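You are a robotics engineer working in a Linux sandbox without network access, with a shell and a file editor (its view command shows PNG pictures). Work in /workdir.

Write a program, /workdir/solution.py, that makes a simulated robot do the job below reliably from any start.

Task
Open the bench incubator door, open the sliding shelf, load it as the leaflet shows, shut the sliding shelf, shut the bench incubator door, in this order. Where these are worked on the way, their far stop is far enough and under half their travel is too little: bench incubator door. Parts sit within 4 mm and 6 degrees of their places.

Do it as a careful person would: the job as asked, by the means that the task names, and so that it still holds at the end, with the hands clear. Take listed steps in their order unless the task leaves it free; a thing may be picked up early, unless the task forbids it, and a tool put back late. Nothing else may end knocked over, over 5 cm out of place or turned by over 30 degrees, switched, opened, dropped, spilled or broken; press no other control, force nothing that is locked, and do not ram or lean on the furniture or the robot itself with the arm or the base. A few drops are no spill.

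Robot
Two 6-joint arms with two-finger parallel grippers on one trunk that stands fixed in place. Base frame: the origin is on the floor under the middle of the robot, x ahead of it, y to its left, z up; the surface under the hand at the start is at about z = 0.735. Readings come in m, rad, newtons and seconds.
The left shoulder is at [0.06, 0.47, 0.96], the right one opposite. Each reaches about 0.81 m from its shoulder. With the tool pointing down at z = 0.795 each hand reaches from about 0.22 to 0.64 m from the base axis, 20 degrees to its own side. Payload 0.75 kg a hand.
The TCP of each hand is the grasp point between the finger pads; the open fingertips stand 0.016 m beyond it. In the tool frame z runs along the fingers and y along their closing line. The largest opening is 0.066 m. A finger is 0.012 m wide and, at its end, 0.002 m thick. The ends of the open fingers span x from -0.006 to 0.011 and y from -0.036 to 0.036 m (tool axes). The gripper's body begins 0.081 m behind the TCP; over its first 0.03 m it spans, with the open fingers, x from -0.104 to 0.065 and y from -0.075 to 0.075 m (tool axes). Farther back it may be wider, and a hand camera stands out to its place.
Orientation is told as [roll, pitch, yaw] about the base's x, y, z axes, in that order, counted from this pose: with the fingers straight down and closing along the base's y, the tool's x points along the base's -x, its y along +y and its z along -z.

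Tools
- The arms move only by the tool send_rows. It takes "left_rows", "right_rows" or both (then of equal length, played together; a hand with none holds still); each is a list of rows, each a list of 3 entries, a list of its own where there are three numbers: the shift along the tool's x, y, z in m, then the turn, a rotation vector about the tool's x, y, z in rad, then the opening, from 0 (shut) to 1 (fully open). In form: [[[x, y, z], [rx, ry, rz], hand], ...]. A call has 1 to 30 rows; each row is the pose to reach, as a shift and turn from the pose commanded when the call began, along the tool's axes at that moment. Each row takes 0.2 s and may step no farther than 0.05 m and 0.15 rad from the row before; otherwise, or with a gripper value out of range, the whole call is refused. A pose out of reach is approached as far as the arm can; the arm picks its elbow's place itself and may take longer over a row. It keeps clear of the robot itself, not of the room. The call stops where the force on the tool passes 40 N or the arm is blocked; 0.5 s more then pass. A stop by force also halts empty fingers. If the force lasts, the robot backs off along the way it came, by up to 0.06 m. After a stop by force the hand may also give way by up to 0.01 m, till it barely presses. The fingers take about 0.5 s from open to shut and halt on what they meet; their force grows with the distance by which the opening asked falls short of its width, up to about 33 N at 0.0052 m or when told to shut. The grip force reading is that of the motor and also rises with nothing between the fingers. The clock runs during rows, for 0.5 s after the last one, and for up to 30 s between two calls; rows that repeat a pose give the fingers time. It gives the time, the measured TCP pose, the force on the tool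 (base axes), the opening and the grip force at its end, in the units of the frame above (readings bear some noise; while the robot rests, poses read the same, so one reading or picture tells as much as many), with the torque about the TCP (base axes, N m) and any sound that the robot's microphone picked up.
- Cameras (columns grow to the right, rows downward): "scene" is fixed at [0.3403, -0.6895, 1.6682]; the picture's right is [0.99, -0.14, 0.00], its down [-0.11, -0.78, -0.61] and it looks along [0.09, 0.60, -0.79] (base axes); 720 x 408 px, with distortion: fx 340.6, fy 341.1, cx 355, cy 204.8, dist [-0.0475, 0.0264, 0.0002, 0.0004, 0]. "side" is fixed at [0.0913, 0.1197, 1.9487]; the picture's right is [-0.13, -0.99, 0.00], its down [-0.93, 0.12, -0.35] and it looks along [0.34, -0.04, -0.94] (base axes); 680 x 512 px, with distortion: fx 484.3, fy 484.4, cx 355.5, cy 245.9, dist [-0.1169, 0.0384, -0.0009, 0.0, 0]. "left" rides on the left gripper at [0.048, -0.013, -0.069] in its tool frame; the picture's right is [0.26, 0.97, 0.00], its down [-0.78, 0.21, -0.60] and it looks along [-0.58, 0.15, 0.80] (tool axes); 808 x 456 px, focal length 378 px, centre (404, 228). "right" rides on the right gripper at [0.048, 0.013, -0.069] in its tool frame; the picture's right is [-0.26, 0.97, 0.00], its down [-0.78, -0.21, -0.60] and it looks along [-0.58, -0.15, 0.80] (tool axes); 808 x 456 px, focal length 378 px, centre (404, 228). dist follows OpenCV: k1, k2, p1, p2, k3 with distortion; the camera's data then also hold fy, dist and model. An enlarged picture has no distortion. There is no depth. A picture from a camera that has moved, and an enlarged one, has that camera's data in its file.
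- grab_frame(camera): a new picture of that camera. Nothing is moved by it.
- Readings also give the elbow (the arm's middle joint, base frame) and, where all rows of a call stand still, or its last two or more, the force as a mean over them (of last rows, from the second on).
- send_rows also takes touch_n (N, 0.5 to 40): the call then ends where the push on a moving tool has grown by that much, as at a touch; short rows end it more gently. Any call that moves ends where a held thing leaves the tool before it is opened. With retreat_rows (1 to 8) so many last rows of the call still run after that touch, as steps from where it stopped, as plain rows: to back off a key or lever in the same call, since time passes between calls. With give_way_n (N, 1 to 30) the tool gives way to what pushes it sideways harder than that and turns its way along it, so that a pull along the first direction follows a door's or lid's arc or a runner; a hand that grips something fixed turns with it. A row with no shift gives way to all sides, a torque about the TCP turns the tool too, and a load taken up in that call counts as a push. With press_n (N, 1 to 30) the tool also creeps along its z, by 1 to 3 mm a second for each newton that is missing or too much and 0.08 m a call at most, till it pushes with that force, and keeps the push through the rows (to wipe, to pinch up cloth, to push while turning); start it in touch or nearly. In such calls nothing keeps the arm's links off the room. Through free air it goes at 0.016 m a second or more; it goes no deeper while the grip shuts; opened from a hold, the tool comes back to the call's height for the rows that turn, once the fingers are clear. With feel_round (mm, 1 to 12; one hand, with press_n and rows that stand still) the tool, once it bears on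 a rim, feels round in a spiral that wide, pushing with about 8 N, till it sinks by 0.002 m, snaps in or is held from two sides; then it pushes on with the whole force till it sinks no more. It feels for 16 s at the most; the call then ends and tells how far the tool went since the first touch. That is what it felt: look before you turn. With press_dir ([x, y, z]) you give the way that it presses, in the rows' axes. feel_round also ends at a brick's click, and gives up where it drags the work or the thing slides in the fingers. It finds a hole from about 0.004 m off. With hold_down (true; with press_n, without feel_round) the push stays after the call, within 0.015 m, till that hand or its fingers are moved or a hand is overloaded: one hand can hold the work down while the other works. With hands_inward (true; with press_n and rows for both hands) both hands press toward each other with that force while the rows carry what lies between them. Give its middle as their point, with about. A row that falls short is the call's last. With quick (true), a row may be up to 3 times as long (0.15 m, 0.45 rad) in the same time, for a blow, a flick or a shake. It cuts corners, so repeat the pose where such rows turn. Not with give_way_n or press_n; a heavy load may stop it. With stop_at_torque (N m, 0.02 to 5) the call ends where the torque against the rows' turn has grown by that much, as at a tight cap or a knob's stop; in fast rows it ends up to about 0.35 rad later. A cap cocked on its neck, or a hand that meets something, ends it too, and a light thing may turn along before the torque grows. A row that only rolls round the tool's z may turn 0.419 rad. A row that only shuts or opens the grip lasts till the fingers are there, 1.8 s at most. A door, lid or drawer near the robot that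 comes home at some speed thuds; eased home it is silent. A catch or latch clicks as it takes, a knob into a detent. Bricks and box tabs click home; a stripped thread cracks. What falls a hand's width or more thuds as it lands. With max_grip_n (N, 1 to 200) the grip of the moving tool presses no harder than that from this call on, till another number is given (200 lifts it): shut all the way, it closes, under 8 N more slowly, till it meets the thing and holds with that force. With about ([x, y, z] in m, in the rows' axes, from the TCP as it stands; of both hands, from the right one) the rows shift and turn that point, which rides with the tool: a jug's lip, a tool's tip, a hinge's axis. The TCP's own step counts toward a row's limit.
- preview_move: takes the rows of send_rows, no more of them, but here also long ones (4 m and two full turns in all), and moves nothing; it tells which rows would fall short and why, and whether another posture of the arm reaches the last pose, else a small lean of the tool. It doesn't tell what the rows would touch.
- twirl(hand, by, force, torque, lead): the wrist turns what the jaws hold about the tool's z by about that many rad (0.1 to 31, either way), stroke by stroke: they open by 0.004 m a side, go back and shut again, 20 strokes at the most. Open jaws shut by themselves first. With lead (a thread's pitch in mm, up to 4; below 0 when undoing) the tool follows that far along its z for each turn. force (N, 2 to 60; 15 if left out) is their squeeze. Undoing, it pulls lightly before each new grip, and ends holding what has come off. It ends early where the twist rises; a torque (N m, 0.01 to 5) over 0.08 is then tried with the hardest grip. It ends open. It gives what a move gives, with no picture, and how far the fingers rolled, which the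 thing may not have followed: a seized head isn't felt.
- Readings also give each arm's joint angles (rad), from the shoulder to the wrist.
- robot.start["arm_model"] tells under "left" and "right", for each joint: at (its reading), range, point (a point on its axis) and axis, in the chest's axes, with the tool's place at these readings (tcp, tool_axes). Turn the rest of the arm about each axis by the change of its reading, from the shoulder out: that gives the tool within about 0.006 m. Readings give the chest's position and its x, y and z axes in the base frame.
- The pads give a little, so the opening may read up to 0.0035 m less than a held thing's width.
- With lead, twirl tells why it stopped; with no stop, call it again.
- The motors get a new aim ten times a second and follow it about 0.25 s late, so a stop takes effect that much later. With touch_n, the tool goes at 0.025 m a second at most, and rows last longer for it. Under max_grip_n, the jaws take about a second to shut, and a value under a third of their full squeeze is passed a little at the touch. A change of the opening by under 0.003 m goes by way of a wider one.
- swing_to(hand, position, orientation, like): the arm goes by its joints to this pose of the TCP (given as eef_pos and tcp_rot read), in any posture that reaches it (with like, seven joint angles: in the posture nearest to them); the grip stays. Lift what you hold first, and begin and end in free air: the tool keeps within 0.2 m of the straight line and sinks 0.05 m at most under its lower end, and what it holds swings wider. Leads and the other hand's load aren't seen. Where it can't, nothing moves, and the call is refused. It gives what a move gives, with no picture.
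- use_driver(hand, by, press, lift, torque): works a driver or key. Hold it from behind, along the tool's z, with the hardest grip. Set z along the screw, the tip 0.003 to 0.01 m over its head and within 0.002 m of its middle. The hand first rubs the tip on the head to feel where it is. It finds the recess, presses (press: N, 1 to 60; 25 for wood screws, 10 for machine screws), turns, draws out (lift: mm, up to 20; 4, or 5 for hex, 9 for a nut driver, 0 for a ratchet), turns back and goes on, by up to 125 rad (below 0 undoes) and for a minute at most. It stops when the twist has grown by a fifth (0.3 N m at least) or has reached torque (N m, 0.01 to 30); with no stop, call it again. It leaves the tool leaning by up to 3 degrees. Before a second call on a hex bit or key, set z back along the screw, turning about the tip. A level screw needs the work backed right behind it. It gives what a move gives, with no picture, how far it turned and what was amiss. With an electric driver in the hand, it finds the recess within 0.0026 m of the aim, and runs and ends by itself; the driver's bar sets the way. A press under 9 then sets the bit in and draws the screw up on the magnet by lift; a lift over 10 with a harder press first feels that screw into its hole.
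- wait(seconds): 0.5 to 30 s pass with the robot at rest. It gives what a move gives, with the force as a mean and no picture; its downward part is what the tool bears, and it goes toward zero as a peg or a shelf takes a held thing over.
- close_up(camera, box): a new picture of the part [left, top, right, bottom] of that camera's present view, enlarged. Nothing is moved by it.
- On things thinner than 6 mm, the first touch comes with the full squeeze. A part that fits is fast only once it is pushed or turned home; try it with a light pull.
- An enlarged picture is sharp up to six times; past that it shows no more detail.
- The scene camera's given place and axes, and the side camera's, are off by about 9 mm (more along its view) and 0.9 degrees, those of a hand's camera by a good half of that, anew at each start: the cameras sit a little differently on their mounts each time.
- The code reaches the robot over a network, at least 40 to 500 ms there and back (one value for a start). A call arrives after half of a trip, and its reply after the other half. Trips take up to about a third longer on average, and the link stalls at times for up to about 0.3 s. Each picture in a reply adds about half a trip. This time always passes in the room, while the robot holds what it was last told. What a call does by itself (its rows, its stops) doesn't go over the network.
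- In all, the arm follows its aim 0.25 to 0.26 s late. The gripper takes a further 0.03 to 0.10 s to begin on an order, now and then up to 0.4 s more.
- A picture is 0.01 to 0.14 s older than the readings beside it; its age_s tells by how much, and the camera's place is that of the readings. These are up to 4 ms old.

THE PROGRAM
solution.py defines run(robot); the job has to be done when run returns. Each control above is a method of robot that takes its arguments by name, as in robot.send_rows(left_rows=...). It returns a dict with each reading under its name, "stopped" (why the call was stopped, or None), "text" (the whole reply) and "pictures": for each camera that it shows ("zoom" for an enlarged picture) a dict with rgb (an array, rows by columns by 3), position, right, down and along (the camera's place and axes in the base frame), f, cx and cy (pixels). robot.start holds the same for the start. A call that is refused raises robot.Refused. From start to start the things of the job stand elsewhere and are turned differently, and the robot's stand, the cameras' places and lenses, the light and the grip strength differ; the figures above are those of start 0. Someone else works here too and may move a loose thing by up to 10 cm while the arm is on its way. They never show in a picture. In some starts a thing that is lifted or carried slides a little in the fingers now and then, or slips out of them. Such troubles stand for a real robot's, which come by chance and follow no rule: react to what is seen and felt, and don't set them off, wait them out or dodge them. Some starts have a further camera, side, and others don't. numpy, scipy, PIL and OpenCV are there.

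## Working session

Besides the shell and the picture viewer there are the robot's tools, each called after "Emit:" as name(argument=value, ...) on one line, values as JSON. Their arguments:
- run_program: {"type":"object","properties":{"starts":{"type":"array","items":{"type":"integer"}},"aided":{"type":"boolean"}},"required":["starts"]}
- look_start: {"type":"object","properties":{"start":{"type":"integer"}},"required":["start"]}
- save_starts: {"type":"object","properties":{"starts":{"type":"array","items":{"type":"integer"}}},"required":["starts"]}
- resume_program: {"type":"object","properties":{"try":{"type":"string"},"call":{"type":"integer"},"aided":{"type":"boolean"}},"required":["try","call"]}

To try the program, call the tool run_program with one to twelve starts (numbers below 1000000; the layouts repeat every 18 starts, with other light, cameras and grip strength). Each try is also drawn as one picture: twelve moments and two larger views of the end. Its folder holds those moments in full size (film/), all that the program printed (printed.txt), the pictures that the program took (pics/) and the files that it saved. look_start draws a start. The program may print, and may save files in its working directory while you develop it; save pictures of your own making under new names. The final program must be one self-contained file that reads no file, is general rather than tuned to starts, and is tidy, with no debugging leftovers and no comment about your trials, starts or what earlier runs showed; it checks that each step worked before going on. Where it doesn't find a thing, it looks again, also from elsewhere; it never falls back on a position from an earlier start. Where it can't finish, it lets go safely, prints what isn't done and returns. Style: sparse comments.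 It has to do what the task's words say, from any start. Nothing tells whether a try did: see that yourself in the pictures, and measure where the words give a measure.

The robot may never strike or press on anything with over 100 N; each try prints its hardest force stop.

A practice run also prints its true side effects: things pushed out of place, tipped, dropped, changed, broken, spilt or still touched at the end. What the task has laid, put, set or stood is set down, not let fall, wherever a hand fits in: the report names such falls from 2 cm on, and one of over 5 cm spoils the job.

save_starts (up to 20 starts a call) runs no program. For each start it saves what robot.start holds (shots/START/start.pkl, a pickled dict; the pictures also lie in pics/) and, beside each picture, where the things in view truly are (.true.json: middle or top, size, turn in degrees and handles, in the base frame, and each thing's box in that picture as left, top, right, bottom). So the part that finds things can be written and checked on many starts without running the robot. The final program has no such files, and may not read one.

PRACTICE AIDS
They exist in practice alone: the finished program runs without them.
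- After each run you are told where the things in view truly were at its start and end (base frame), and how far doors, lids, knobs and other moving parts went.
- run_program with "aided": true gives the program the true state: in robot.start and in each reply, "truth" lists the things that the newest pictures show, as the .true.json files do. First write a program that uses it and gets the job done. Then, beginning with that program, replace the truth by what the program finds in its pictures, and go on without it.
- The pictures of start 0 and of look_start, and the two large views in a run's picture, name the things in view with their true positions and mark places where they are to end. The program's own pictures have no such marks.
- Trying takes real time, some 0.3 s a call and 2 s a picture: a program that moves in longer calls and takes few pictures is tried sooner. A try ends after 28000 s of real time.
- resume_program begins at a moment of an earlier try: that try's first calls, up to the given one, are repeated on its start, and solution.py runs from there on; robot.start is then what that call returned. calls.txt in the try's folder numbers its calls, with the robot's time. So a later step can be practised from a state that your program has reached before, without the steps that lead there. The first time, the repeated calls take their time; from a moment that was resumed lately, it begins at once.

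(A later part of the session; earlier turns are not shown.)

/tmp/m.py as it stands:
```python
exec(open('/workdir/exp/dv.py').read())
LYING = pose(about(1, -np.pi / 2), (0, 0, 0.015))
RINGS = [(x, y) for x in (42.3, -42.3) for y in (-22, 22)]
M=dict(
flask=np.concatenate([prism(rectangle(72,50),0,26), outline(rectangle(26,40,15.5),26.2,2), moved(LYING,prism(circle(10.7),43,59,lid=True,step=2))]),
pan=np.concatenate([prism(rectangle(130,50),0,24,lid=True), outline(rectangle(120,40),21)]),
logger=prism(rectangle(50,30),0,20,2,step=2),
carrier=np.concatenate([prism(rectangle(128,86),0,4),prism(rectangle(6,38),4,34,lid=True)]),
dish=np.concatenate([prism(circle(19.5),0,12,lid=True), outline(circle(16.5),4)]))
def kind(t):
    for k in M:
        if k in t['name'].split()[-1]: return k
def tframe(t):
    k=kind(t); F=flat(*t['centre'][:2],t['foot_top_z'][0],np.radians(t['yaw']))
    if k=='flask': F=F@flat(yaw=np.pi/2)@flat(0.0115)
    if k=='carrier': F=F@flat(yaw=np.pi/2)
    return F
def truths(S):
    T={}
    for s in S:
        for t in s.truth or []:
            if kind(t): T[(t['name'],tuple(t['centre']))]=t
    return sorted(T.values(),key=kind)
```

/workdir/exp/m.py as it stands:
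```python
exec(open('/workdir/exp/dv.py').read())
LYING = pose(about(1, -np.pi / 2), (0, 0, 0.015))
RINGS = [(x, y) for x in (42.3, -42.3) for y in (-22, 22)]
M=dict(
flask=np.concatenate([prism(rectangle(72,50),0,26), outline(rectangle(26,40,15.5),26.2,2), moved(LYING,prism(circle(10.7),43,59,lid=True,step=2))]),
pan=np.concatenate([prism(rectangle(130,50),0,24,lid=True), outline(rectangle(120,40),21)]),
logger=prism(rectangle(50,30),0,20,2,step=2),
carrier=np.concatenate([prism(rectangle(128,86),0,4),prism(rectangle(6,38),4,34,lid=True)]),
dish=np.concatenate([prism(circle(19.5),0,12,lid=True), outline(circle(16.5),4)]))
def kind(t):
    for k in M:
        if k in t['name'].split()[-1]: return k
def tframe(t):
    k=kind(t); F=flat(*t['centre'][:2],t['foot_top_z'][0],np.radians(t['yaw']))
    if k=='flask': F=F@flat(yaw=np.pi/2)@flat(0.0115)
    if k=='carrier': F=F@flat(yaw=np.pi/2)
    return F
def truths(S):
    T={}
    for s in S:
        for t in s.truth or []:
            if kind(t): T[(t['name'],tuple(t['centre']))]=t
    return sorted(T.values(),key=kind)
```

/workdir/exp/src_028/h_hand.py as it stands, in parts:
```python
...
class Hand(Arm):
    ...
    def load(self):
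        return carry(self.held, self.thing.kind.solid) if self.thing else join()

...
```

Emit:
run_program(starts=[108,109,110,111,116,117,118,119,120,121,122,123])

```text
start 108: the program ran to its end; ended at 2727 s after 1146 calls; force stops 0; side effects: none; picture: runs/028_start108/film.png
truly, at the start (base frame, m): bench incubator door middle [0.498, 0.061, 0.871], turned to 0.0 degrees (shut 0.0, open 150.0); sliding shelf middle [0.628, 0.047, 0.824], slid to 0.0 (shut 0.0, open 0.235); orange-capped flask middle [0.324, 0.454, 0.772], turned -87.0 degrees; blue-capped flask middle [0.328, 0.37, 0.772], turned -99.0 degrees; orange-capped flask middle [0.32, 0.289, 0.772], turned -87.0 degrees; blue-capped flask middle [0.456, 0.45, 0.772], turned -93.0 degrees; blue-capped flask middle [0.45, 0.358, 0.772], turned -83.0 degrees; orange-capped flask middle [0.451, 0.285, 0.772], turned -90.0 degrees; dish carrier middle [0.42, 0.028, 0.752], turned -25.0 degrees; small culture dish middle [0.272, -0.085, 0.741], turned 65.0 degrees; small culture dish middle [0.379, -0.364, 0.741], turned 80.0 degrees; small culture dish middle [0.301, 0.07, 0.741], turned 87.0 degrees; small culture dish middle [0.276, -0.324, 0.741], turned 25.0 degrees; wick pan middle [0.494, -0.254, 0.747], turned -172.0 degrees; temperature logger middle [0.423, -0.456, 0.745], turned -116.0 degrees
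truly, at the end (base frame, m): bench incubator door middle [0.498, 0.061, 0.871], turned to -0.0 degrees (shut 0.0, open 150.0); sliding shelf middle [0.628, 0.047, 0.824], slid to -0.0 (shut 0.0, open 0.235); orange-capped flask middle [0.597, 0.038, 0.888], turned -91.0 degrees; blue-capped flask middle [0.597, -0.049, 0.836], turned -90.0 degrees; orange-capped flask middle [0.597, 0.038, 0.836], turned -90.0 degrees; blue-capped flask middle [0.597, -0.049, 0.862], turned -90.0 degrees; blue-capped flask middle [0.597, -0.049, 0.888], turned -90.0 degrees; orange-capped flask middle [0.597, 0.038, 0.862], turned -90.0 degrees; dish carrier middle [0.611, 0.138, 0.84], turned 90.0 degrees; small culture dish middle [0.571, 0.16, 0.835], turned -178.0 degrees; wick pan middle [0.691, -0.001, 0.835], turned -90.0 degrees; temperature logger middle [0.702, 0.139, 0.833], turned -90.0 degrees; light switch rocker middle [0.45, 0.695, 1.193], turned to 7.0 degrees (shut -7.0, open 7.0)
truly, parts that move: bench incubator door turns from 0 (shut) to 150 (open) degrees: 0 at the start, 0 to 79.8 on the way, -0 at the end; sliding shelf slides from 0 (shut) to 235 (open) mm: 0 at the start, 0 to 198.4 on the way, -0 at the end; light switch rocker turns from -7 (shut) to 7 (open) degrees: 7 at the start, 7 to 7 on the way, 7 at the end

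start 109: the program ran to its end; ended at 2431 s after 1057 calls; force stops 0; side effects: none; picture: runs/028_start109/film.png
truly, at the start (base frame, m): bench incubator door middle [0.498, 0.061, 0.871], turned to 0.0 degrees (shut 0.0, open 150.0); sliding shelf middle [0.628, 0.047, 0.824], slid to 0.0 (shut 0.0, open 0.235); orange-capped flask middle [0.324, 0.454, 0.772], turned -87.0 degrees; blue-capped flask middle [0.302, 0.383, 0.772], turned -91.0 degrees; orange-capped flask middle [0.34, 0.283, 0.772], turned 172.0 degrees; blue-capped flask middle [0.452, 0.455, 0.772], turned -92.0 degrees; blue-capped flask middle [0.437, 0.375, 0.772], turned -95.0 degrees; orange-capped flask middle [0.446, 0.291, 0.772], turned -83.0 degrees; dish carrier middle [0.278, -0.304, 0.752], turned -25.0 degrees; small culture dish middle [0.486, -0.347, 0.741], turned -1.0 degrees; small culture dish middle [0.36, -0.529, 0.741], turned 38.0 degrees; small culture dish middle [0.3, -0.443, 0.741], turned 26.0 degrees; small culture dish middle [0.423, -0.22, 0.741], turned 45.0 degrees; wick pan middle [0.346, -0.022, 0.747], turned -5.0 degrees; temperature logger middle [0.552, -0.279, 0.745], turned -143.0 degrees
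truly, at the end (base frame, m): bench incubator door middle [0.498, 0.061, 0.871], turned to -0.0 degrees (shut 0.0, open 150.0); sliding shelf middle [0.628, 0.047, 0.824], slid to 0.0003 (shut 0.0, open 0.235); orange-capped flask middle [0.596, 0.039, 0.888], turned -90.0 degrees; blue-capped flask middle [0.596, -0.047, 0.888], turned -90.0 degrees; orange-capped flask middle [0.596, 0.039, 0.836], turned -90.0 degrees; blue-capped flask middle [0.595, -0.047, 0.862], turned -90.0 degrees; blue-capped flask middle [0.596, -0.048, 0.836], turned -91.0 degrees; orange-capped flask middle [0.595, 0.038, 0.862], turned -90.0 degrees; small culture dish middle [0.651, 0.119, 0.835], turned -147.0 degrees; small culture dish middle [0.569, 0.162, 0.835], turned 97.0 degrees; small culture dish middle [0.569, 0.119, 0.835], turned 71.0 degrees; wick pan middle [0.692, -0.001, 0.835], turned 90.0 degrees; temperature logger middle [0.701, 0.139, 0.833], turned -90.0 degrees; light switch rocker middle [0.45, 0.695, 1.193], turned to 7.0 degrees (shut -7.0, open 7.0)
truly, parts that move: bench incubator door turns from 0 (shut) to 150 (open) degrees: 0 at the start, 0 to 80.1 on the way, -0 at the end; sliding shelf slides from 0 (shut) to 235 (open) mm: 0 at the start, 0 to 203.1 on the way, 0.3 at the end; light switch rocker turns from -7 (shut) to 7 (open) degrees: 7 at the start, 7 to 7 on the way, 7 at the end

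start 110: the program ran to its end; ended at 2095 s after 897 calls; force stops 0; side effects: none; picture: runs/028_start110/film.png
truly, at the start (base frame, m): bench incubator door middle [0.498, 0.011, 0.871], turned to 0.0 degrees (shut 0.0, open 150.0); sliding shelf middle [0.628, -0.003, 0.824], slid to 0.0 (shut 0.0, open 0.235); orange-capped flask middle [0.327, 0.399, 0.772], turned -82.0 degrees; blue-capped flask middle [0.339, 0.316, 0.772], turned -88.0 degrees; orange-capped flask middle [0.324, 0.235, 0.772], turned -88.0 degrees; blue-capped flask middle [0.452, 0.393, 0.772], turned -93.0 degrees; blue-capped flask middle [0.452, 0.319, 0.772], turned -86.0 degrees; orange-capped flask middle [0.443, 0.248, 0.772], turned -88.0 degrees; dish carrier middle [0.288, -0.091, 0.752], turned -100.0 degrees; small culture dish middle [0.402, -0.231, 0.741], turned 145.0 degrees; small culture dish middle [0.334, -0.505, 0.741], turned 159.0 degrees; small culture dish middle [0.28, -0.198, 0.741], turned 67.0 degrees; small culture dish middle [0.456, -0.346, 0.741], turned 34.0 degrees; wick pan middle [0.371, 0.046, 0.747], turned 82.0 degrees; temperature logger middle [0.56, -0.271, 0.745], turned 107.0 degrees
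truly, at the end (base frame, m): bench incubator door middle [0.498, 0.011, 0.871], turned to 0.0 degrees (shut 0.0, open 150.0); sliding shelf middle [0.624, -0.003, 0.824], slid to 0.0044 (shut 0.0, open 0.235); orange-capped flask middle [0.592, -0.013, 0.888], turned -90.0 degrees; blue-capped flask middle [0.592, -0.099, 0.888], turned -90.0 degrees; orange-capped flask middle [0.593, -0.013, 0.836], turned -90.0 degrees; blue-capped flask middle [0.593, -0.099, 0.836], turned -90.0 degrees; blue-capped flask middle [0.593, -0.098, 0.862], turned -90.0 degrees; orange-capped flask middle [0.593, -0.013, 0.862], turned -90.0 degrees; dish carrier middle [0.604, 0.089, 0.84], turned -90.0 degrees; small culture dish middle [0.563, 0.11, 0.835], turned -155.0 degrees; small culture dish middle [0.563, 0.067, 0.835], turned -96.0 degrees; small culture dish middle [0.646, 0.11, 0.835], turned 129.0 degrees; wick pan middle [0.687, -0.052, 0.835], turned 90.0 degrees; temperature logger middle [0.697, 0.089, 0.833], turned -89.0 degrees; light switch rocker middle [0.45, 0.645, 1.193], turned to 7.0 degrees (shut -7.0, open 7.0)
truly, parts that move: bench incubator door turns from 0 (shut) to 150 (open) degrees: 0 at the start, 0 to 79.8 on the way, 0 at the end; sliding shelf slides from 0 (shut) to 235 (open) mm: 0 at the start, 0 to 198.3 on the way, 4.4 at the end; light switch rocker turns from -7 (shut) to 7 (open) degrees: 7 at the start, 7 to 7 on the way, 7 at the end

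start 111: the program ran to its end; ended at 1999 s after 906 calls; force stops 0; side effects: none; picture: runs/028_start111/film.png
truly, at the start (base frame, m): bench incubator door middle [0.498, 0.061, 0.871], turned to 0.0 degrees (shut 0.0, open 150.0); sliding shelf middle [0.628, 0.047, 0.824], slid to 0.0 (shut 0.0, open 0.235); orange-capped flask middle [0.324, 0.454, 0.772], turned -87.0 degrees; blue-capped flask middle [0.323, 0.359, 0.772], turned -96.0 degrees; orange-capped flask middle [0.324, 0.285, 0.772], turned -88.0 degrees; blue-capped flask middle [0.448, 0.468, 0.772], turned 140.0 degrees; blue-capped flask middle [0.446, 0.372, 0.772], turned -91.0 degrees; orange-capped flask middle [0.445, 0.294, 0.772], turned -84.0 degrees; dish carrier middle [0.442, 0.109, 0.752], turned 173.0 degrees; small culture dish middle [0.376, -0.254, 0.741], turned -3.0 degrees; small culture dish middle [0.505, -0.369, 0.741], turned -63.0 degrees; small culture dish middle [0.343, -0.335, 0.741], turned 66.0 degrees; small culture dish middle [0.445, -0.194, 0.741], turned 176.0 degrees; wick pan middle [0.339, -0.166, 0.747], turned -27.0 degrees; temperature logger middle [0.449, -0.288, 0.745], turned 170.0 degrees
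truly, at the end (base frame, m): bench incubator door middle [0.498, 0.061, 0.871], turned to 0.0 degrees (shut 0.0, open 150.0); sliding shelf middle [0.628, 0.047, 0.824], slid to -0.0 (shut 0.0, open 0.235); orange-capped flask middle [0.596, 0.039, 0.888], turned -91.0 degrees; blue-capped flask middle [0.597, -0.049, 0.836], turned -90.0 degrees; orange-capped flask middle [0.596, 0.037, 0.862], turned -90.0 degrees; blue-capped flask middle [0.597, -0.049, 0.888], turned -90.0 degrees; blue-capped flask middle [0.597, -0.049, 0.862], turned -90.0 degrees; orange-capped flask middle [0.596, 0.038, 0.836], turned -90.0 degrees; dish carrier middle [0.61, 0.139, 0.84], turned 90.0 degrees; small culture dish middle [0.651, 0.117, 0.835], turned -152.0 degrees; small culture dish middle [0.651, 0.161, 0.835], turned -107.0 degrees; small culture dish middle [0.568, 0.161, 0.835], turned -41.0 degrees; small culture dish middle [0.569, 0.117, 0.835], turned 103.0 degrees; wick pan middle [0.691, -0.002, 0.835], turned 90.0 degrees; temperature logger middle [0.702, 0.139, 0.833], turned 90.0 degrees; light switch rocker middle [0.45, 0.695, 1.193], turned to 7.0 degrees (shut -7.0, open 7.0)
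truly, parts that move: bench incubator door turns from 0 (shut) to 150 (open) degrees: 0 at the start, 0 to 79.7 on the way, 0 at the end; sliding shelf slides from 0 (shut) to 235 (open) mm: 0 at the start, 0 to 197.4 on the way, -0 at the end; light switch rocker turns from -7 (shut) to 7 (open) degrees: 7 at the start, 7 to 7 on the way, 7 at the end

start 116: the program ran to its end; ended at 2810 s after 1058 calls; force stops 0; side effects: bi blue0 on the floor; bi door is still touched; picture: runs/028_start116/film.png
truly, at the start (base frame, m): bench incubator door middle [0.498, 0.011, 0.871], turned to 0.0 degrees (shut 0.0, open 150.0); sliding shelf middle [0.628, -0.003, 0.824], slid to 0.0 (shut 0.0, open 0.235); orange-capped flask middle [0.324, 0.404, 0.772], turned -87.0 degrees; blue-capped flask middle [0.325, 0.307, 0.772], turned -92.0 degrees; orange-capped flask middle [0.324, 0.235, 0.772], turned -88.0 degrees; blue-capped flask middle [0.438, 0.394, 0.772], turned -92.0 degrees; blue-capped flask middle [0.44, 0.314, 0.772], turned -79.0 degrees; orange-capped flask middle [0.446, 0.225, 0.772], turned -94.0 degrees; dish carrier middle [0.289, -0.263, 0.752], turned -77.0 degrees; small culture dish middle [0.384, 0.036, 0.741], turned -61.0 degrees; small culture dish middle [0.277, -0.493, 0.741], turned -117.0 degrees; small culture dish middle [0.315, -0.049, 0.741], turned 170.0 degrees; small culture dish middle [0.314, -0.125, 0.741], turned 1.0 degrees; wick pan middle [0.481, -0.319, 0.747], turned -162.0 degrees; temperature logger middle [0.47, -0.22, 0.745], turned 161.0 degrees
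truly, at the end (base frame, m): bench incubator door middle [0.326, -0.144, 0.871], turned to 79.3 degrees (shut 0.0, open 150.0); sliding shelf middle [0.437, -0.003, 0.824], slid to 0.1908 (shut 0.0, open 0.235); deck of the sliding shelf top [0.441, 0.0, 0.823], turned -90.0 degrees; orange-capped flask middle [0.405, -0.013, 0.888], turned -90.0 degrees; blue-capped flask middle [0.005, 0.3, 0.013], turned -92.0 degrees; orange-capped flask middle [0.407, -0.013, 0.836], turned -90.0 degrees; blue-capped flask middle [0.406, -0.098, 0.836], turned -90.0 degrees; blue-capped flask middle [0.44, 0.314, 0.772], turned -79.0 degrees; orange-capped flask middle [0.407, -0.013, 0.862], turned -90.0 degrees; dish carrier middle [0.418, 0.088, 0.84], turned -90.0 degrees; small culture dish middle [0.377, 0.066, 0.835], turned -167.0 degrees; small culture dish middle [0.378, 0.109, 0.835], turned 63.0 degrees; small culture dish middle [0.46, 0.109, 0.835], turned -116.0 degrees; small culture dish middle [0.46, 0.066, 0.835], turned 14.0 degrees; wick pan middle [0.501, -0.051, 0.835], turned 90.0 degrees; temperature logger middle [0.512, 0.089, 0.833], turned -90.0 degrees
truly, parts that move: bench incubator door turns from 0 (shut) to 150 (open) degrees: 0 at the start, 0 to 79.7 on the way, 79.3 at the end; sliding shelf slides from 0 (shut) to 235 (open) mm: 0 at the start, 0 to 196.3 on the way, 190.8 at the end; light switch rocker turns from -7 (shut) to 7 (open) degrees: 7 at the start, 7 to 7 on the way, 7 at the end
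Stopped while loading part 12 (blue flask): the blue flask cannot be found. Not done: loading part 12 (blue flask), loading part 13 (blue flask), checking the dishes, shutting the shelf, shutting the door, clearing the hands

start 117: the program ran to its end; ended at 1872 s after 881 calls; force stops 0; side effects: none; picture: runs/028_start117/film.png
truly, at the start (base frame, m): bench incubator door middle [0.498, 0.061, 0.871], turned to 0.0 degrees (shut 0.0, open 150.0); sliding shelf middle [0.628, 0.047, 0.824], slid to 0.0 (shut 0.0, open 0.235); orange-capped flask middle [0.324, 0.454, 0.772], turned -87.0 degrees; blue-capped flask middle [0.336, 0.383, 0.772], turned -95.0 degrees; orange-capped flask middle [0.337, 0.291, 0.772], turned -93.0 degrees; blue-capped flask middle [0.452, 0.455, 0.772], turned -92.0 degrees; blue-capped flask middle [0.455, 0.352, 0.772], turned -91.0 degrees; orange-capped flask middle [0.451, 0.285, 0.772], turned -90.0 degrees; dish carrier middle [0.387, 0.08, 0.752], turned -91.0 degrees; small culture dish middle [0.242, -0.075, 0.741], turned -37.0 degrees; small culture dish middle [0.513, -0.341, 0.741], turned 112.0 degrees; small culture dish middle [0.384, -0.193, 0.741], turned -79.0 degrees; small culture dish middle [0.287, -0.238, 0.741], turned 175.0 degrees; wick pan middle [0.527, -0.193, 0.747], turned 28.0 degrees; temperature logger middle [0.25, -0.373, 0.745], turned 97.0 degrees
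truly, at the end (base frame, m): bench incubator door middle [0.498, 0.061, 0.871], turned to 0.0 degrees (shut 0.0, open 150.0); sliding shelf middle [0.628, 0.047, 0.824], slid to -0.0 (shut 0.0, open 0.235); orange-capped flask middle [0.596, 0.038, 0.888], turned -90.0 degrees; blue-capped flask middle [0.596, -0.047, 0.862], turned -90.0 degrees; orange-capped flask middle [0.596, 0.037, 0.836], turned -90.0 degrees; blue-capped flask middle [0.596, -0.048, 0.836], turned -90.0 degrees; blue-capped flask middle [0.596, -0.047, 0.888], turned -90.0 degrees; orange-capped flask middle [0.597, 0.038, 0.862], turned -90.0 degrees; dish carrier middle [0.609, 0.14, 0.84], turned 90.0 degrees; small culture dish middle [0.65, 0.162, 0.835], turned 130.0 degrees; small culture dish middle [0.567, 0.162, 0.835], turned 52.0 degrees; small culture dish middle [0.649, 0.119, 0.835], turned -123.0 degrees; small culture dish middle [0.567, 0.119, 0.835], turned -38.0 degrees; wick pan middle [0.692, -0.002, 0.835], turned 90.0 degrees; temperature logger middle [0.702, 0.14, 0.833], turned 90.0 degrees; light switch rocker middle [0.45, 0.695, 1.193], turned to 7.0 degrees (shut -7.0, open 7.0)
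truly, parts that move: bench incubator door turns from 0 (shut) to 150 (open) degrees: 0 at the start, 0 to 79.6 on the way, 0 at the end; sliding shelf slides from 0 (shut) to 235 (open) mm: 0 at the start, 0 to 194.9 on the way, -0 at the end; light switch rocker turns from -7 (shut) to 7 (open) degrees: 7 at the start, 7 to 7 on the way, 7 at the end

start 118: the program ran to its end; ended at 2366 s after 984 calls; force stops 0; side effects: none; picture: runs/028_start118/film.png
truly, at the start (base frame, m): bench incubator door middle [0.498, 0.061, 0.871], turned to 0.0 degrees (shut 0.0, open 150.0); sliding shelf middle [0.628, 0.047, 0.824], slid to 0.0 (shut 0.0, open 0.235); orange-capped flask middle [0.324, 0.454, 0.772], turned -87.0 degrees; blue-capped flask middle [0.332, 0.371, 0.772], turned -75.0 degrees; orange-capped flask middle [0.324, 0.285, 0.772], turned -88.0 degrees; blue-capped flask middle [0.449, 0.442, 0.772], turned -91.0 degrees; blue-capped flask middle [0.455, 0.353, 0.772], turned -89.0 degrees; orange-capped flask middle [0.451, 0.285, 0.772], turned -90.0 degrees; dish carrier middle [0.337, 0.088, 0.752], turned -172.0 degrees; small culture dish middle [0.293, -0.036, 0.741], turned -20.0 degrees; small culture dish middle [0.605, -0.411, 0.741], turned 14.0 degrees; small culture dish middle [0.393, -0.037, 0.741], turned -65.0 degrees; small culture dish middle [0.378, -0.304, 0.741], turned -33.0 degrees; wick pan middle [0.387, -0.205, 0.747], turned 19.0 degrees; temperature logger middle [0.523, -0.172, 0.745], turned 84.0 degrees
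truly, at the end (base frame, m): bench incubator door middle [0.498, 0.061, 0.871], turned to -0.0 degrees (shut 0.0, open 150.0); sliding shelf middle [0.628, 0.047, 0.824], slid to 0.0 (shut 0.0, open 0.235); orange-capped flask middle [0.597, 0.037, 0.888], turned -90.0 degrees; blue-capped flask middle [0.597, -0.048, 0.888], turned -90.0 degrees; orange-capped flask middle [0.597, 0.037, 0.836], turned -90.0 degrees; blue-capped flask middle [0.597, -0.049, 0.836], turned -90.0 degrees; blue-capped flask middle [0.596, -0.048, 0.862], turned -91.0 degrees; orange-capped flask middle [0.597, 0.038, 0.862], turned -90.0 degrees; dish carrier middle [0.609, 0.138, 0.84], turned 90.0 degrees; small culture dish middle [0.65, 0.159, 0.835], turned 109.0 degrees; small culture dish middle [0.567, 0.159, 0.835], turned 151.0 degrees; small culture dish middle [0.651, 0.116, 0.835], turned -10.0 degrees; small culture dish middle [0.568, 0.116, 0.835], turned 163.0 degrees; wick pan middle [0.692, -0.002, 0.835], turned 90.0 degrees; temperature logger middle [0.701, 0.138, 0.833], turned -90.0 degrees; leaflet middle [0.64, 0.458, 0.868], turned -86.0 degrees
truly, parts that move: bench incubator door turns from 0 (shut) to 150 (open) degrees: 0 at the start, 0 to 79.9 on the way, -0 at the end; sliding shelf slides from 0 (shut) to 235 (open) mm: 0 at the start, 0 to 200.2 on the way, 0 at the end

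start 119: the program ran to its end; ended at 1827 s after 905 calls; force stops 0; side effects: none; picture: runs/028_start119/film.png
truly, at the start (base frame, m): bench incubator door middle [0.498, 0.061, 0.871], turned to 0.0 degrees (shut 0.0, open 150.0); sliding shelf middle [0.628, 0.047, 0.824], slid to 0.0 (shut 0.0, open 0.235); orange-capped flask middle [0.323, 0.455, 0.772], turned -87.0 degrees; blue-capped flask middle [0.314, 0.362, 0.772], turned -97.0 degrees; orange-capped flask middle [0.323, 0.285, 0.772], turned -88.0 degrees; blue-capped flask middle [0.451, 0.456, 0.772], turned -92.0 degrees; blue-capped flask middle [0.461, 0.376, 0.772], turned 67.0 degrees; orange-capped flask middle [0.451, 0.285, 0.772], turned -90.0 degrees; dish carrier middle [0.287, -0.181, 0.752], turned 135.0 degrees; small culture dish middle [0.533, -0.273, 0.741], turned -4.0 degrees; small culture dish middle [0.278, 0.062, 0.741], turned -166.0 degrees; small culture dish middle [0.373, -0.403, 0.741], turned 108.0 degrees; small culture dish middle [0.439, -0.322, 0.741], turned -14.0 degrees; wick pan middle [0.461, -0.153, 0.747], turned 100.0 degrees; temperature logger middle [0.477, -0.47, 0.745], turned 108.0 degrees
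truly, at the end (base frame, m): bench incubator door middle [0.498, 0.061, 0.871], turned to 0.0 degrees (shut 0.0, open 150.0); sliding shelf middle [0.628, 0.047, 0.824], slid to -0.0 (shut 0.0, open 0.235); orange-capped flask middle [0.596, 0.038, 0.888], turned -90.0 degrees; blue-capped flask middle [0.596, -0.047, 0.862], turned -90.0 degrees; orange-capped flask middle [0.597, 0.038, 0.862], turned -90.0 degrees; blue-capped flask middle [0.597, -0.048, 0.836], turned -89.0 degrees; blue-capped flask middle [0.596, -0.048, 0.888], turned -90.0 degrees; orange-capped flask middle [0.596, 0.038, 0.836], turned -90.0 degrees; dish carrier middle [0.609, 0.139, 0.84], turned -90.0 degrees; small culture dish middle [0.567, 0.118, 0.835], turned 71.0 degrees; small culture dish middle [0.65, 0.161, 0.835], turned 90.0 degrees; wick pan middle [0.691, -0.001, 0.835], turned -90.0 degrees; temperature logger middle [0.702, 0.14, 0.833], turned -90.0 degrees; light switch rocker middle [0.45, 0.695, 1.193], turned to 7.0 degrees (shut -7.0, open 7.0)
truly, parts that move: bench incubator door turns from 0 (shut) to 150 (open) degrees: 0 at the start, 0 to 79.8 on the way, 0 at the end; sliding shelf slides from 0 (shut) to 235 (open) mm: 0 at the start, 0 to 199.1 on the way, -0 at the end; light switch rocker turns from -7 (shut) to 7 (open) degrees: 7 at the start, 7 to 7 on the way, 7 at the end

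start 120: the program ran to its end; ended at 1921 s after 878 calls; force stops 0; side effects: none; picture: runs/028_start120/film.png
truly, at the start (base frame, m): bench incubator door middle [0.498, 0.011, 0.871], turned to 0.0 degrees (shut 0.0, open 150.0); sliding shelf middle [0.628, -0.003, 0.824], slid to 0.0 (shut 0.0, open 0.235); orange-capped flask middle [0.324, 0.404, 0.772], turned -87.0 degrees; blue-capped flask middle [0.332, 0.31, 0.772], turned -84.0 degrees; orange-capped flask middle [0.324, 0.235, 0.772], turned -88.0 degrees; blue-capped flask middle [0.46, 0.401, 0.772], turned -94.0 degrees; blue-capped flask middle [0.449, 0.321, 0.772], turned -89.0 degrees; orange-capped flask middle [0.451, 0.235, 0.772], turned -90.0 degrees; dish carrier middle [0.405, -0.1, 0.752], turned 96.0 degrees; small culture dish middle [0.313, -0.29, 0.741], turned -148.0 degrees; small culture dish middle [0.263, -0.178, 0.741], turned -15.0 degrees; small culture dish middle [0.546, -0.296, 0.741], turned 9.0 degrees; small culture dish middle [0.524, -0.496, 0.741], turned 55.0 degrees; wick pan middle [0.443, -0.304, 0.747], turned 89.0 degrees; temperature logger middle [0.344, -0.465, 0.745], turned 2.0 degrees
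truly, at the end (base frame, m): bench incubator door middle [0.498, 0.011, 0.871], turned to 0.0 degrees (shut 0.0, open 150.0); sliding shelf middle [0.628, -0.003, 0.824], slid to -0.0 (shut 0.0, open 0.235); orange-capped flask middle [0.597, -0.011, 0.888], turned -90.0 degrees; blue-capped flask middle [0.596, -0.098, 0.888], turned -90.0 degrees; orange-capped flask middle [0.597, -0.011, 0.862], turned -90.0 degrees; blue-capped flask middle [0.596, -0.098, 0.836], turned -90.0 degrees; blue-capped flask middle [0.596, -0.098, 0.862], turned -89.0 degrees; orange-capped flask middle [0.597, -0.013, 0.836], turned -90.0 degrees; dish carrier middle [0.61, 0.09, 0.84], turned 90.0 degrees; small culture dish middle [0.651, 0.068, 0.835], turned -142.0 degrees; small culture dish middle [0.569, 0.068, 0.835], turned -51.0 degrees; wick pan middle [0.692, -0.052, 0.835], turned 90.0 degrees; temperature logger middle [0.703, 0.089, 0.833], turned 90.0 degrees; light switch rocker middle [0.45, 0.645, 1.193], turned to 7.0 degrees (shut -7.0, open 7.0)
truly, parts that move: bench incubator door turns from 0 (shut) to 150 (open) degrees: 0 at the start, 0 to 79.7 on the way, 0 at the end; sliding shelf slides from 0 (shut) to 235 (open) mm: 0 at the start, 0 to 197.5 on the way, -0 at the end; light switch rocker turns from -7 (shut) to 7 (open) degrees: 7 at the start, 7 to 7 on the way, 7 at the end

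start 121: the program ran to its end; ended at 1978 s after 882 calls; force stops 0; side effects: none; picture: runs/028_start121/film.png
truly, at the start (base frame, m): bench incubator door middle [0.498, 0.061, 0.871], turned to 0.0 degrees (shut 0.0, open 150.0); sliding shelf middle [0.628, 0.047, 0.824], slid to 0.0 (shut 0.0, open 0.235); orange-capped flask middle [0.32, 0.452, 0.772], turned -86.0 degrees; blue-capped flask middle [0.322, 0.369, 0.772], turned -95.0 degrees; orange-capped flask middle [0.32, 0.279, 0.772], turned 116.0 degrees; blue-capped flask middle [0.441, 0.446, 0.772], turned -94.0 degrees; blue-capped flask middle [0.443, 0.371, 0.772], turned -84.0 degrees; orange-capped flask middle [0.451, 0.285, 0.772], turned -90.0 degrees; dish carrier middle [0.349, 0.145, 0.752], turned -174.0 degrees; small culture dish middle [0.433, -0.029, 0.741], turned 11.0 degrees; small culture dish middle [0.29, -0.37, 0.741], turned -44.0 degrees; small culture dish middle [0.434, -0.229, 0.741], turned 31.0 degrees; small culture dish middle [0.466, 0.044, 0.741], turned 8.0 degrees; wick pan middle [0.595, -0.354, 0.747], turned -71.0 degrees; temperature logger middle [0.511, -0.157, 0.745], turned -151.0 degrees; leaflet middle [0.697, 0.457, 0.868], turned -83.0 degrees
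truly, at the end (base frame, m): bench incubator door middle [0.498, 0.061, 0.871], turned to -0.0 degrees (shut 0.0, open 150.0); sliding shelf middle [0.628, 0.047, 0.824], slid to -0.0 (shut 0.0, open 0.235); orange-capped flask middle [0.597, 0.038, 0.888], turned -89.0 degrees; blue-capped flask middle [0.597, -0.047, 0.862], turned -90.0 degrees; orange-capped flask middle [0.596, 0.039, 0.862], turned -90.0 degrees; blue-capped flask middle [0.596, -0.048, 0.836], turned -91.0 degrees; blue-capped flask middle [0.596, -0.047, 0.888], turned -90.0 degrees; orange-capped flask middle [0.596, 0.038, 0.836], turned -90.0 degrees; dish carrier middle [0.609, 0.14, 0.84], turned 90.0 degrees; small culture dish middle [0.651, 0.118, 0.835], turned -5.0 degrees; small culture dish middle [0.569, 0.161, 0.835], turned 180.0 degrees; small culture dish middle [0.568, 0.117, 0.835], turned -176.0 degrees; small culture dish middle [0.65, 0.162, 0.835], turned -22.0 degrees; wick pan middle [0.691, -0.001, 0.835], turned -90.0 degrees; temperature logger middle [0.702, 0.14, 0.833], turned 90.0 degrees; light switch rocker middle [0.45, 0.695, 1.193], turned to 7.0 degrees (shut -7.0, open 7.0)
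truly, parts that move: bench incubator door turns from 0 (shut) to 150 (open) degrees: 0 at the start, 0 to 79.8 on the way, -0 at the end; sliding shelf slides from 0 (shut) to 235 (open) mm: 0 at the start, 0 to 198.7 on the way, -0 at the end; light switch rocker turns from -7 (shut) to 7 (open) degrees: 7 at the start, 7 to 7 on the way, 7 at the end

start 122: the program ran to its end; ended at 2324 s after 971 calls; force stops 0; side effects: none; picture: runs/028_start122/film.png
truly, at the start (base frame, m): bench incubator door middle [0.498, 0.011, 0.871], turned to 0.0 degrees (shut 0.0, open 150.0); sliding shelf middle [0.628, -0.003, 0.824], slid to 0.0 (shut 0.0, open 0.235); orange-capped flask middle [0.337, 0.395, 0.772], turned -89.0 degrees; blue-capped flask middle [0.342, 0.319, 0.772], turned -97.0 degrees; orange-capped flask middle [0.34, 0.243, 0.772], turned -93.0 degrees; blue-capped flask middle [0.452, 0.405, 0.772], turned -92.0 degrees; blue-capped flask middle [0.486, 0.317, 0.772], turned 99.0 degrees; orange-capped flask middle [0.451, 0.235, 0.772], turned -90.0 degrees; dish carrier middle [0.324, -0.188, 0.752], turned -137.0 degrees; small culture dish middle [0.623, -0.252, 0.741], turned 62.0 degrees; small culture dish middle [0.34, -0.339, 0.741], turned -34.0 degrees; small culture dish middle [0.271, -0.481, 0.741], turned -34.0 degrees; small culture dish middle [0.478, -0.244, 0.741], turned -107.0 degrees; wick pan middle [0.323, 0.064, 0.747], turned 164.0 degrees; temperature logger middle [0.457, -0.166, 0.745], turned -82.0 degrees
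truly, at the end (base frame, m): bench incubator door middle [0.498, 0.011, 0.871], turned to -0.0 degrees (shut 0.0, open 150.0); sliding shelf middle [0.628, -0.003, 0.824], slid to -0.0 (shut 0.0, open 0.235); orange-capped flask middle [0.597, -0.012, 0.888], turned -90.0 degrees; blue-capped flask middle [0.597, -0.099, 0.862], turned -90.0 degrees; orange-capped flask middle [0.597, -0.013, 0.836], turned -90.0 degrees; blue-capped flask middle [0.597, -0.098, 0.836], turned -90.0 degrees; blue-capped flask middle [0.597, -0.099, 0.888], turned -90.0 degrees; orange-capped flask middle [0.597, -0.013, 0.862], turned -90.0 degrees; dish carrier middle [0.611, 0.09, 0.84], turned -90.0 degrees; small culture dish middle [0.57, 0.112, 0.835], turned -59.0 degrees; small culture dish middle [0.652, 0.068, 0.835], turned 176.0 degrees; small culture dish middle [0.571, 0.068, 0.835], turned -125.0 degrees; small culture dish middle [0.653, 0.111, 0.835], turned -139.0 degrees; wick pan middle [0.691, -0.053, 0.835], turned -90.0 degrees; temperature logger middle [0.703, 0.089, 0.833], turned 90.0 degrees; light switch rocker middle [0.45, 0.645, 1.193], turned to 7.0 degrees (shut -7.0, open 7.0)
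truly, parts that move: bench incubator door turns from 0 (shut) to 150 (open) degrees: 0 at the start, 0 to 79.8 on the way, -0 at the end; sliding shelf slides from 0 (shut) to 235 (open) mm: 0 at the start, 0 to 198 on the way, -0 at the end; light switch rocker turns from -7 (shut) to 7 (open) degrees: 7 at the start, 7 to 7 on the way, 7 at the end

start 123: the program ran to its end; ended at 1819 s after 857 calls; force stops 0; side effects: none; picture: runs/028_start123/film.png
truly, at the start (base frame, m): bench incubator door middle [0.498, 0.011, 0.871], turned to 0.0 degrees (shut 0.0, open 150.0); sliding shelf middle [0.628, -0.003, 0.824], slid to 0.0 (shut 0.0, open 0.235); orange-capped flask middle [0.331, 0.411, 0.772], turned 106.0 degrees; blue-capped flask middle [0.324, 0.321, 0.772], turned -94.0 degrees; orange-capped flask middle [0.324, 0.235, 0.772], turned -88.0 degrees; blue-capped flask middle [0.448, 0.399, 0.772], turned -93.0 degrees; blue-capped flask middle [0.445, 0.316, 0.772], turned -78.0 degrees; orange-capped flask middle [0.459, 0.238, 0.772], turned -88.0 degrees; dish carrier middle [0.325, -0.242, 0.752], turned -79.0 degrees; small culture dish middle [0.49, -0.418, 0.741], turned -63.0 degrees; small culture dish middle [0.369, -0.371, 0.741], turned -126.0 degrees; small culture dish middle [0.42, -0.518, 0.741], turned 0.0 degrees; small culture dish middle [0.44, -0.142, 0.741], turned 171.0 degrees; wick pan middle [0.486, -0.274, 0.747], turned 75.0 degrees; temperature logger middle [0.321, -0.03, 0.745], turned -64.0 degrees
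truly, at the end (base frame, m): bench incubator door middle [0.498, 0.011, 0.871], turned to 0.0 degrees (shut 0.0, open 150.0); sliding shelf middle [0.628, -0.003, 0.824], slid to 0.0 (shut 0.0, open 0.235); orange-capped flask middle [0.596, -0.011, 0.862], turned -90.0 degrees; blue-capped flask middle [0.596, -0.098, 0.862], turned -91.0 degrees; orange-capped flask middle [0.596, -0.012, 0.888], turned -90.0 degrees; blue-capped flask middle [0.596, -0.097, 0.836], turned -90.0 degrees; blue-capped flask middle [0.596, -0.098, 0.888], turned -90.0 degrees; orange-capped flask middle [0.596, -0.012, 0.836], turned -90.0 degrees; dish carrier middle [0.609, 0.09, 0.84], turned 90.0 degrees; small culture dish middle [0.567, 0.068, 0.835], turned 27.0 degrees; small culture dish middle [0.649, 0.112, 0.835], turned 7.0 degrees; small culture dish middle [0.567, 0.112, 0.835], turned 90.0 degrees; small culture dish middle [0.65, 0.069, 0.835], turned 34.0 degrees; wick pan middle [0.693, -0.051, 0.835], turned 90.0 degrees; temperature logger middle [0.701, 0.09, 0.833], turned -90.0 degrees; light switch rocker middle [0.45, 0.645, 1.193], turned to 7.0 degrees (shut -7.0, open 7.0)
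truly, parts that move: bench incubator door turns from 0 (shut) to 150 (open) degrees: 0 at the start, 0 to 79.8 on the way, 0 at the end; sliding shelf slides from 0 (shut) to 235 (open) mm: 0 at the start, 0 to 197.9 on the way, 0 at the end; light switch rocker turns from -7 (shut) to 7 (open) degrees: 7 at the start, 7 to 7 on the way, 7 at the end
```

```bash
cd /workdir; ls runs/028_start116 runs/028_start116/pics | head -20; ls runs/028_start116/pics | wc -l; grep -n -i "stop\|thud\|left the" runs/028_start116/calls.txt | cut -c1-250 | head; sed -n 770,800p runs/028_start116/calls.txt | cut -c1-200
```

```text
runs/028_start116:
calls.txt
film
film.png
pics
printed.txt
solution.py

runs/028_start116/pics:
000_left.json
000_left.png
000_right.json
000_right.png
000_scene.json
000_scene.png
000_side.json
000_side.png
006_left.json
006_left.png
009_left.json
628
770 1893.3 s grab_frame
771 1900.0 s send_rows
772 1900.5 s grab_frame
773 1906.5 s send_rows
774 1907.0 s grab_frame
775 1911.8 s send_rows
776 1912.3 s grab_frame
777 1919.2 s send_rows
778 1919.6 s grab_frame
779 1922.5 s send_rows
780 1929.5 s send_rows
781 1930.0 s grab_frame
782 1936.5 s send_rows
783 1939.4 s send_rows
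784 1939.9 s grab_frame
785 1945.5 s send_rows
786 1946.0 s grab_frame
787 1949.8 s send_rows
788 1950.3 s grab_frame
789 1953.8 s send_rows
790 1954.3 s grab_frame
791 1959.5 s send_rows
792 1965.2 s send_rows
793 1965.7 s grab_frame
794 1970.0 s send_rows
795 1970.4 s grab_frame
796 1977.3 s send_rows
797 1977.8 s grab_frame
798 1982.4 s send_rows
799 1982.9 s grab_frame
800 1991.1 s send_rows
```

View /workdir/runs/028_start116/film.png

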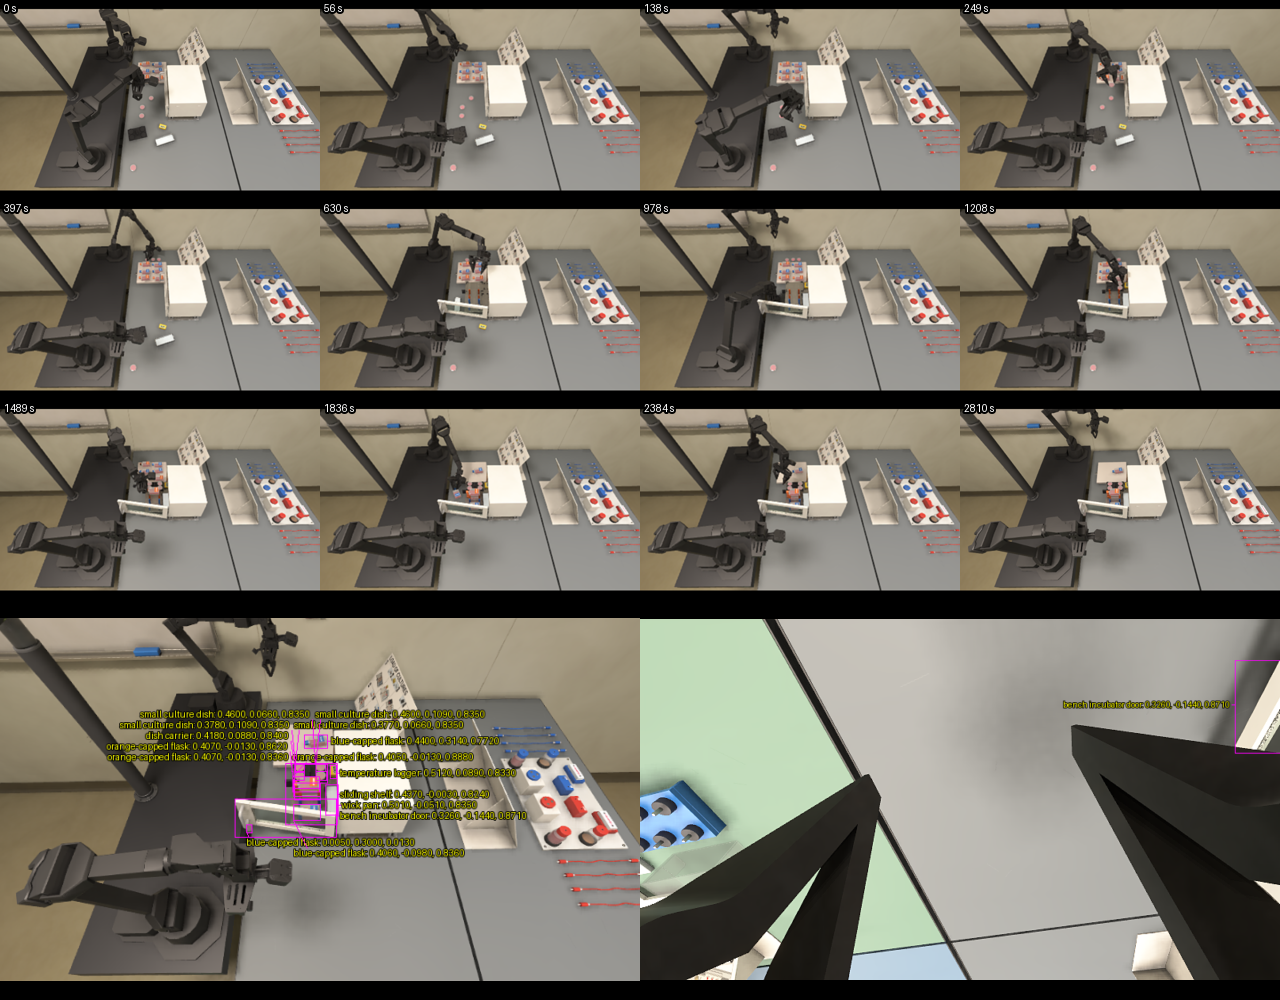

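```bash
cd /workdir && cat exp/pm.py; sed -n 735,770p runs/028_start116/calls.txt | tr '\n' ';'; ls runs/028_start116/pics | grep png | awk -F_ '$1>735 && $1<775' | tr '\n' ' '
```

```text
# pm.py scale cols RUN:call,call ... : montage of pictures
exec(open('/workdir/exp/m.py').read())
k=float(sys.argv[1]); ims=[]
for a in sys.argv[3:]:
    d,cs=a.split(':'); A,S=load(d)
    base=int(open(glob.glob(f'/workdir/runs/{d}/dbg.txt')[0]).read().split(']')[0][1:]); base*=base>1
    for c in map(int,cs.split(',')):
        s=[s for s in S if s.call+base<=c][-1]
        ims.append(cv2.putText(cv2.resize(s.rgb,None,fx=k,fy=k,interpolation=cv2.INTER_AREA),f'{d[9:]}:{s.call+base}',(4,16),0,.6,(0,255,0)))
save(grid(ims,int(sys.argv[2])))
735 1820.9 s send_rows;736 1823.3 s send_rows;737 1824.9 s send_rows;738 1825.4 s grab_frame;739 1829.1 s send_rows;740 1831.7 s send_rows;741 1832.2 s grab_frame;742 1834.9 s send_rows;743 1836.3 s send_rows;744 1837.7 s send_rows;745 1839.7 s send_rows;746 1840.2 s grab_frame;747 1842.5 s send_rows;748 1845.6 s send_rows;749 1846.7 s send_rows;750 1847.9 s swing_to;751 1849.1 s send_rows;752 1850.3 s send_rows;753 1851.7 s send_rows;754 1853.7 s send_rows;755 1854.9 s send_rows;756 1861.8 s send_rows;757 1863.4 s send_rows;758 1865.8 s send_rows;759 1866.2 s grab_frame;760 1870.3 s send_rows;761 1870.8 s grab_frame;762 1876.4 s send_rows;763 1876.9 s grab_frame;764 1881.4 s send_rows;765 1881.8 s grab_frame;766 1885.3 s send_rows;767 1885.8 s grab_frame;768 1889.7 s send_rows;769 1892.9 s send_rows;770 1893.3 s grab_frame;738_left.png 741_left.png 746_left.png 752_left.png 754_left.png 760_left.png 764_left.png 767_left.png 769_left.png 
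```

```bash
cd /workdir && ls runs/028_start116/pics | grep png | awk -F_ '$1>715 && $1<830' | tr '\n' ' '; python3 - <<'E'
import json,glob,re
fs=sorted(glob.glob('/workdir/runs/028_start116/pics/*.json'),key=lambda f:int(f.split('/')[-1].split('_')[0]))[4:]
calls=[int(l.split()[0]) for l in open('/workdir/runs/028_start116/calls.txt') if 'grab_frame' in l]
print(len(fs),len(calls))
for f,c in zip(fs,calls):
    if 715<c<765:
        j=json.load(open(f)); print(c,f.split('/')[-1],j.get('position'))
E
```

```text
718_left.png 720_left.png 727_left.png 733_left.png 735_left.png 738_left.png 741_left.png 746_left.png 752_left.png 754_left.png 760_left.png 764_left.png 767_left.png 769_left.png 775_left.png 777_left.png 780_left.png 782_left.png 786_left.png 790_left.png 799_left.png 802_left.png 808_left.png 821_left.png 823_left.png 825_left.png 827_left.png 829_left.png 310 310
716 777_left.json [0.3986, -0.0461, 1.0464]
719 780_left.json [0.2843, 0.3007, 0.9379]
721 782_left.json [0.29, 0.2926, 0.8903]
725 786_left.json [0.2908, 0.2924, 0.881]
729 790_left.json [0.2366, 0.111, 0.8618]
738 799_left.json [0.237, 0.1108, 0.9149]
741 802_left.json [0.2435, 0.1951, 0.844]
746 808_left.json [0.233, 0.1891, 0.8342]
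759 821_left.json [0.3794, 0.0242, 1.1104]
761 823_left.json [0.4689, 0.0835, 1.0321]
763 825_left.json [0.2636, 0.0219, 1.0582]
```

```bash
cd /workdir && cat mont.py; P=runs/028_start116/pics; python3 mont.py v/a.png 2 0.75 $P/786_left.png $P/790_left.png $P/799_left.png $P/802_left.png $P/808_left.png $P/821_left.png; cat $P/808_left.json
```

```text
import sys, cv2, numpy as np, os
# usage: mont.py out cols scale files...
out, cols, sc = sys.argv[1], int(sys.argv[2]), float(sys.argv[3])
fs = sys.argv[4:]
ims=[cv2.imread(f) for f in fs]
ims=[cv2.resize(i,None,fx=sc,fy=sc,interpolation=cv2.INTER_AREA if sc<1 else cv2.INTER_CUBIC) for i in ims]
h=max(i.shape[0] for i in ims); w=max(i.shape[1] for i in ims)
rows=(len(ims)+cols-1)//cols
M=np.zeros((rows*h,cols*w,3),np.uint8)
for k,(i,f) in enumerate(zip(ims,fs)):
    cv2.putText(i,os.path.basename(f)[:-4],(4,14),0,0.45,(0,255,0),1)
    M[k//cols*h:k//cols*h+i.shape[0],k%cols*w:k%cols*w+i.shape[1]]=i
cv2.imwrite(out,M)
{"position": [0.233, 0.1891, 0.8342], "right": [0.6895, 0.528, -0.4959], "down": [0.6926, -0.2801, 0.6648], "along": [0.2121, -0.8017, -0.5588], "f": 377.8, "cx": 404.0, "cy": 228.0, "age_s": 0.1}
```

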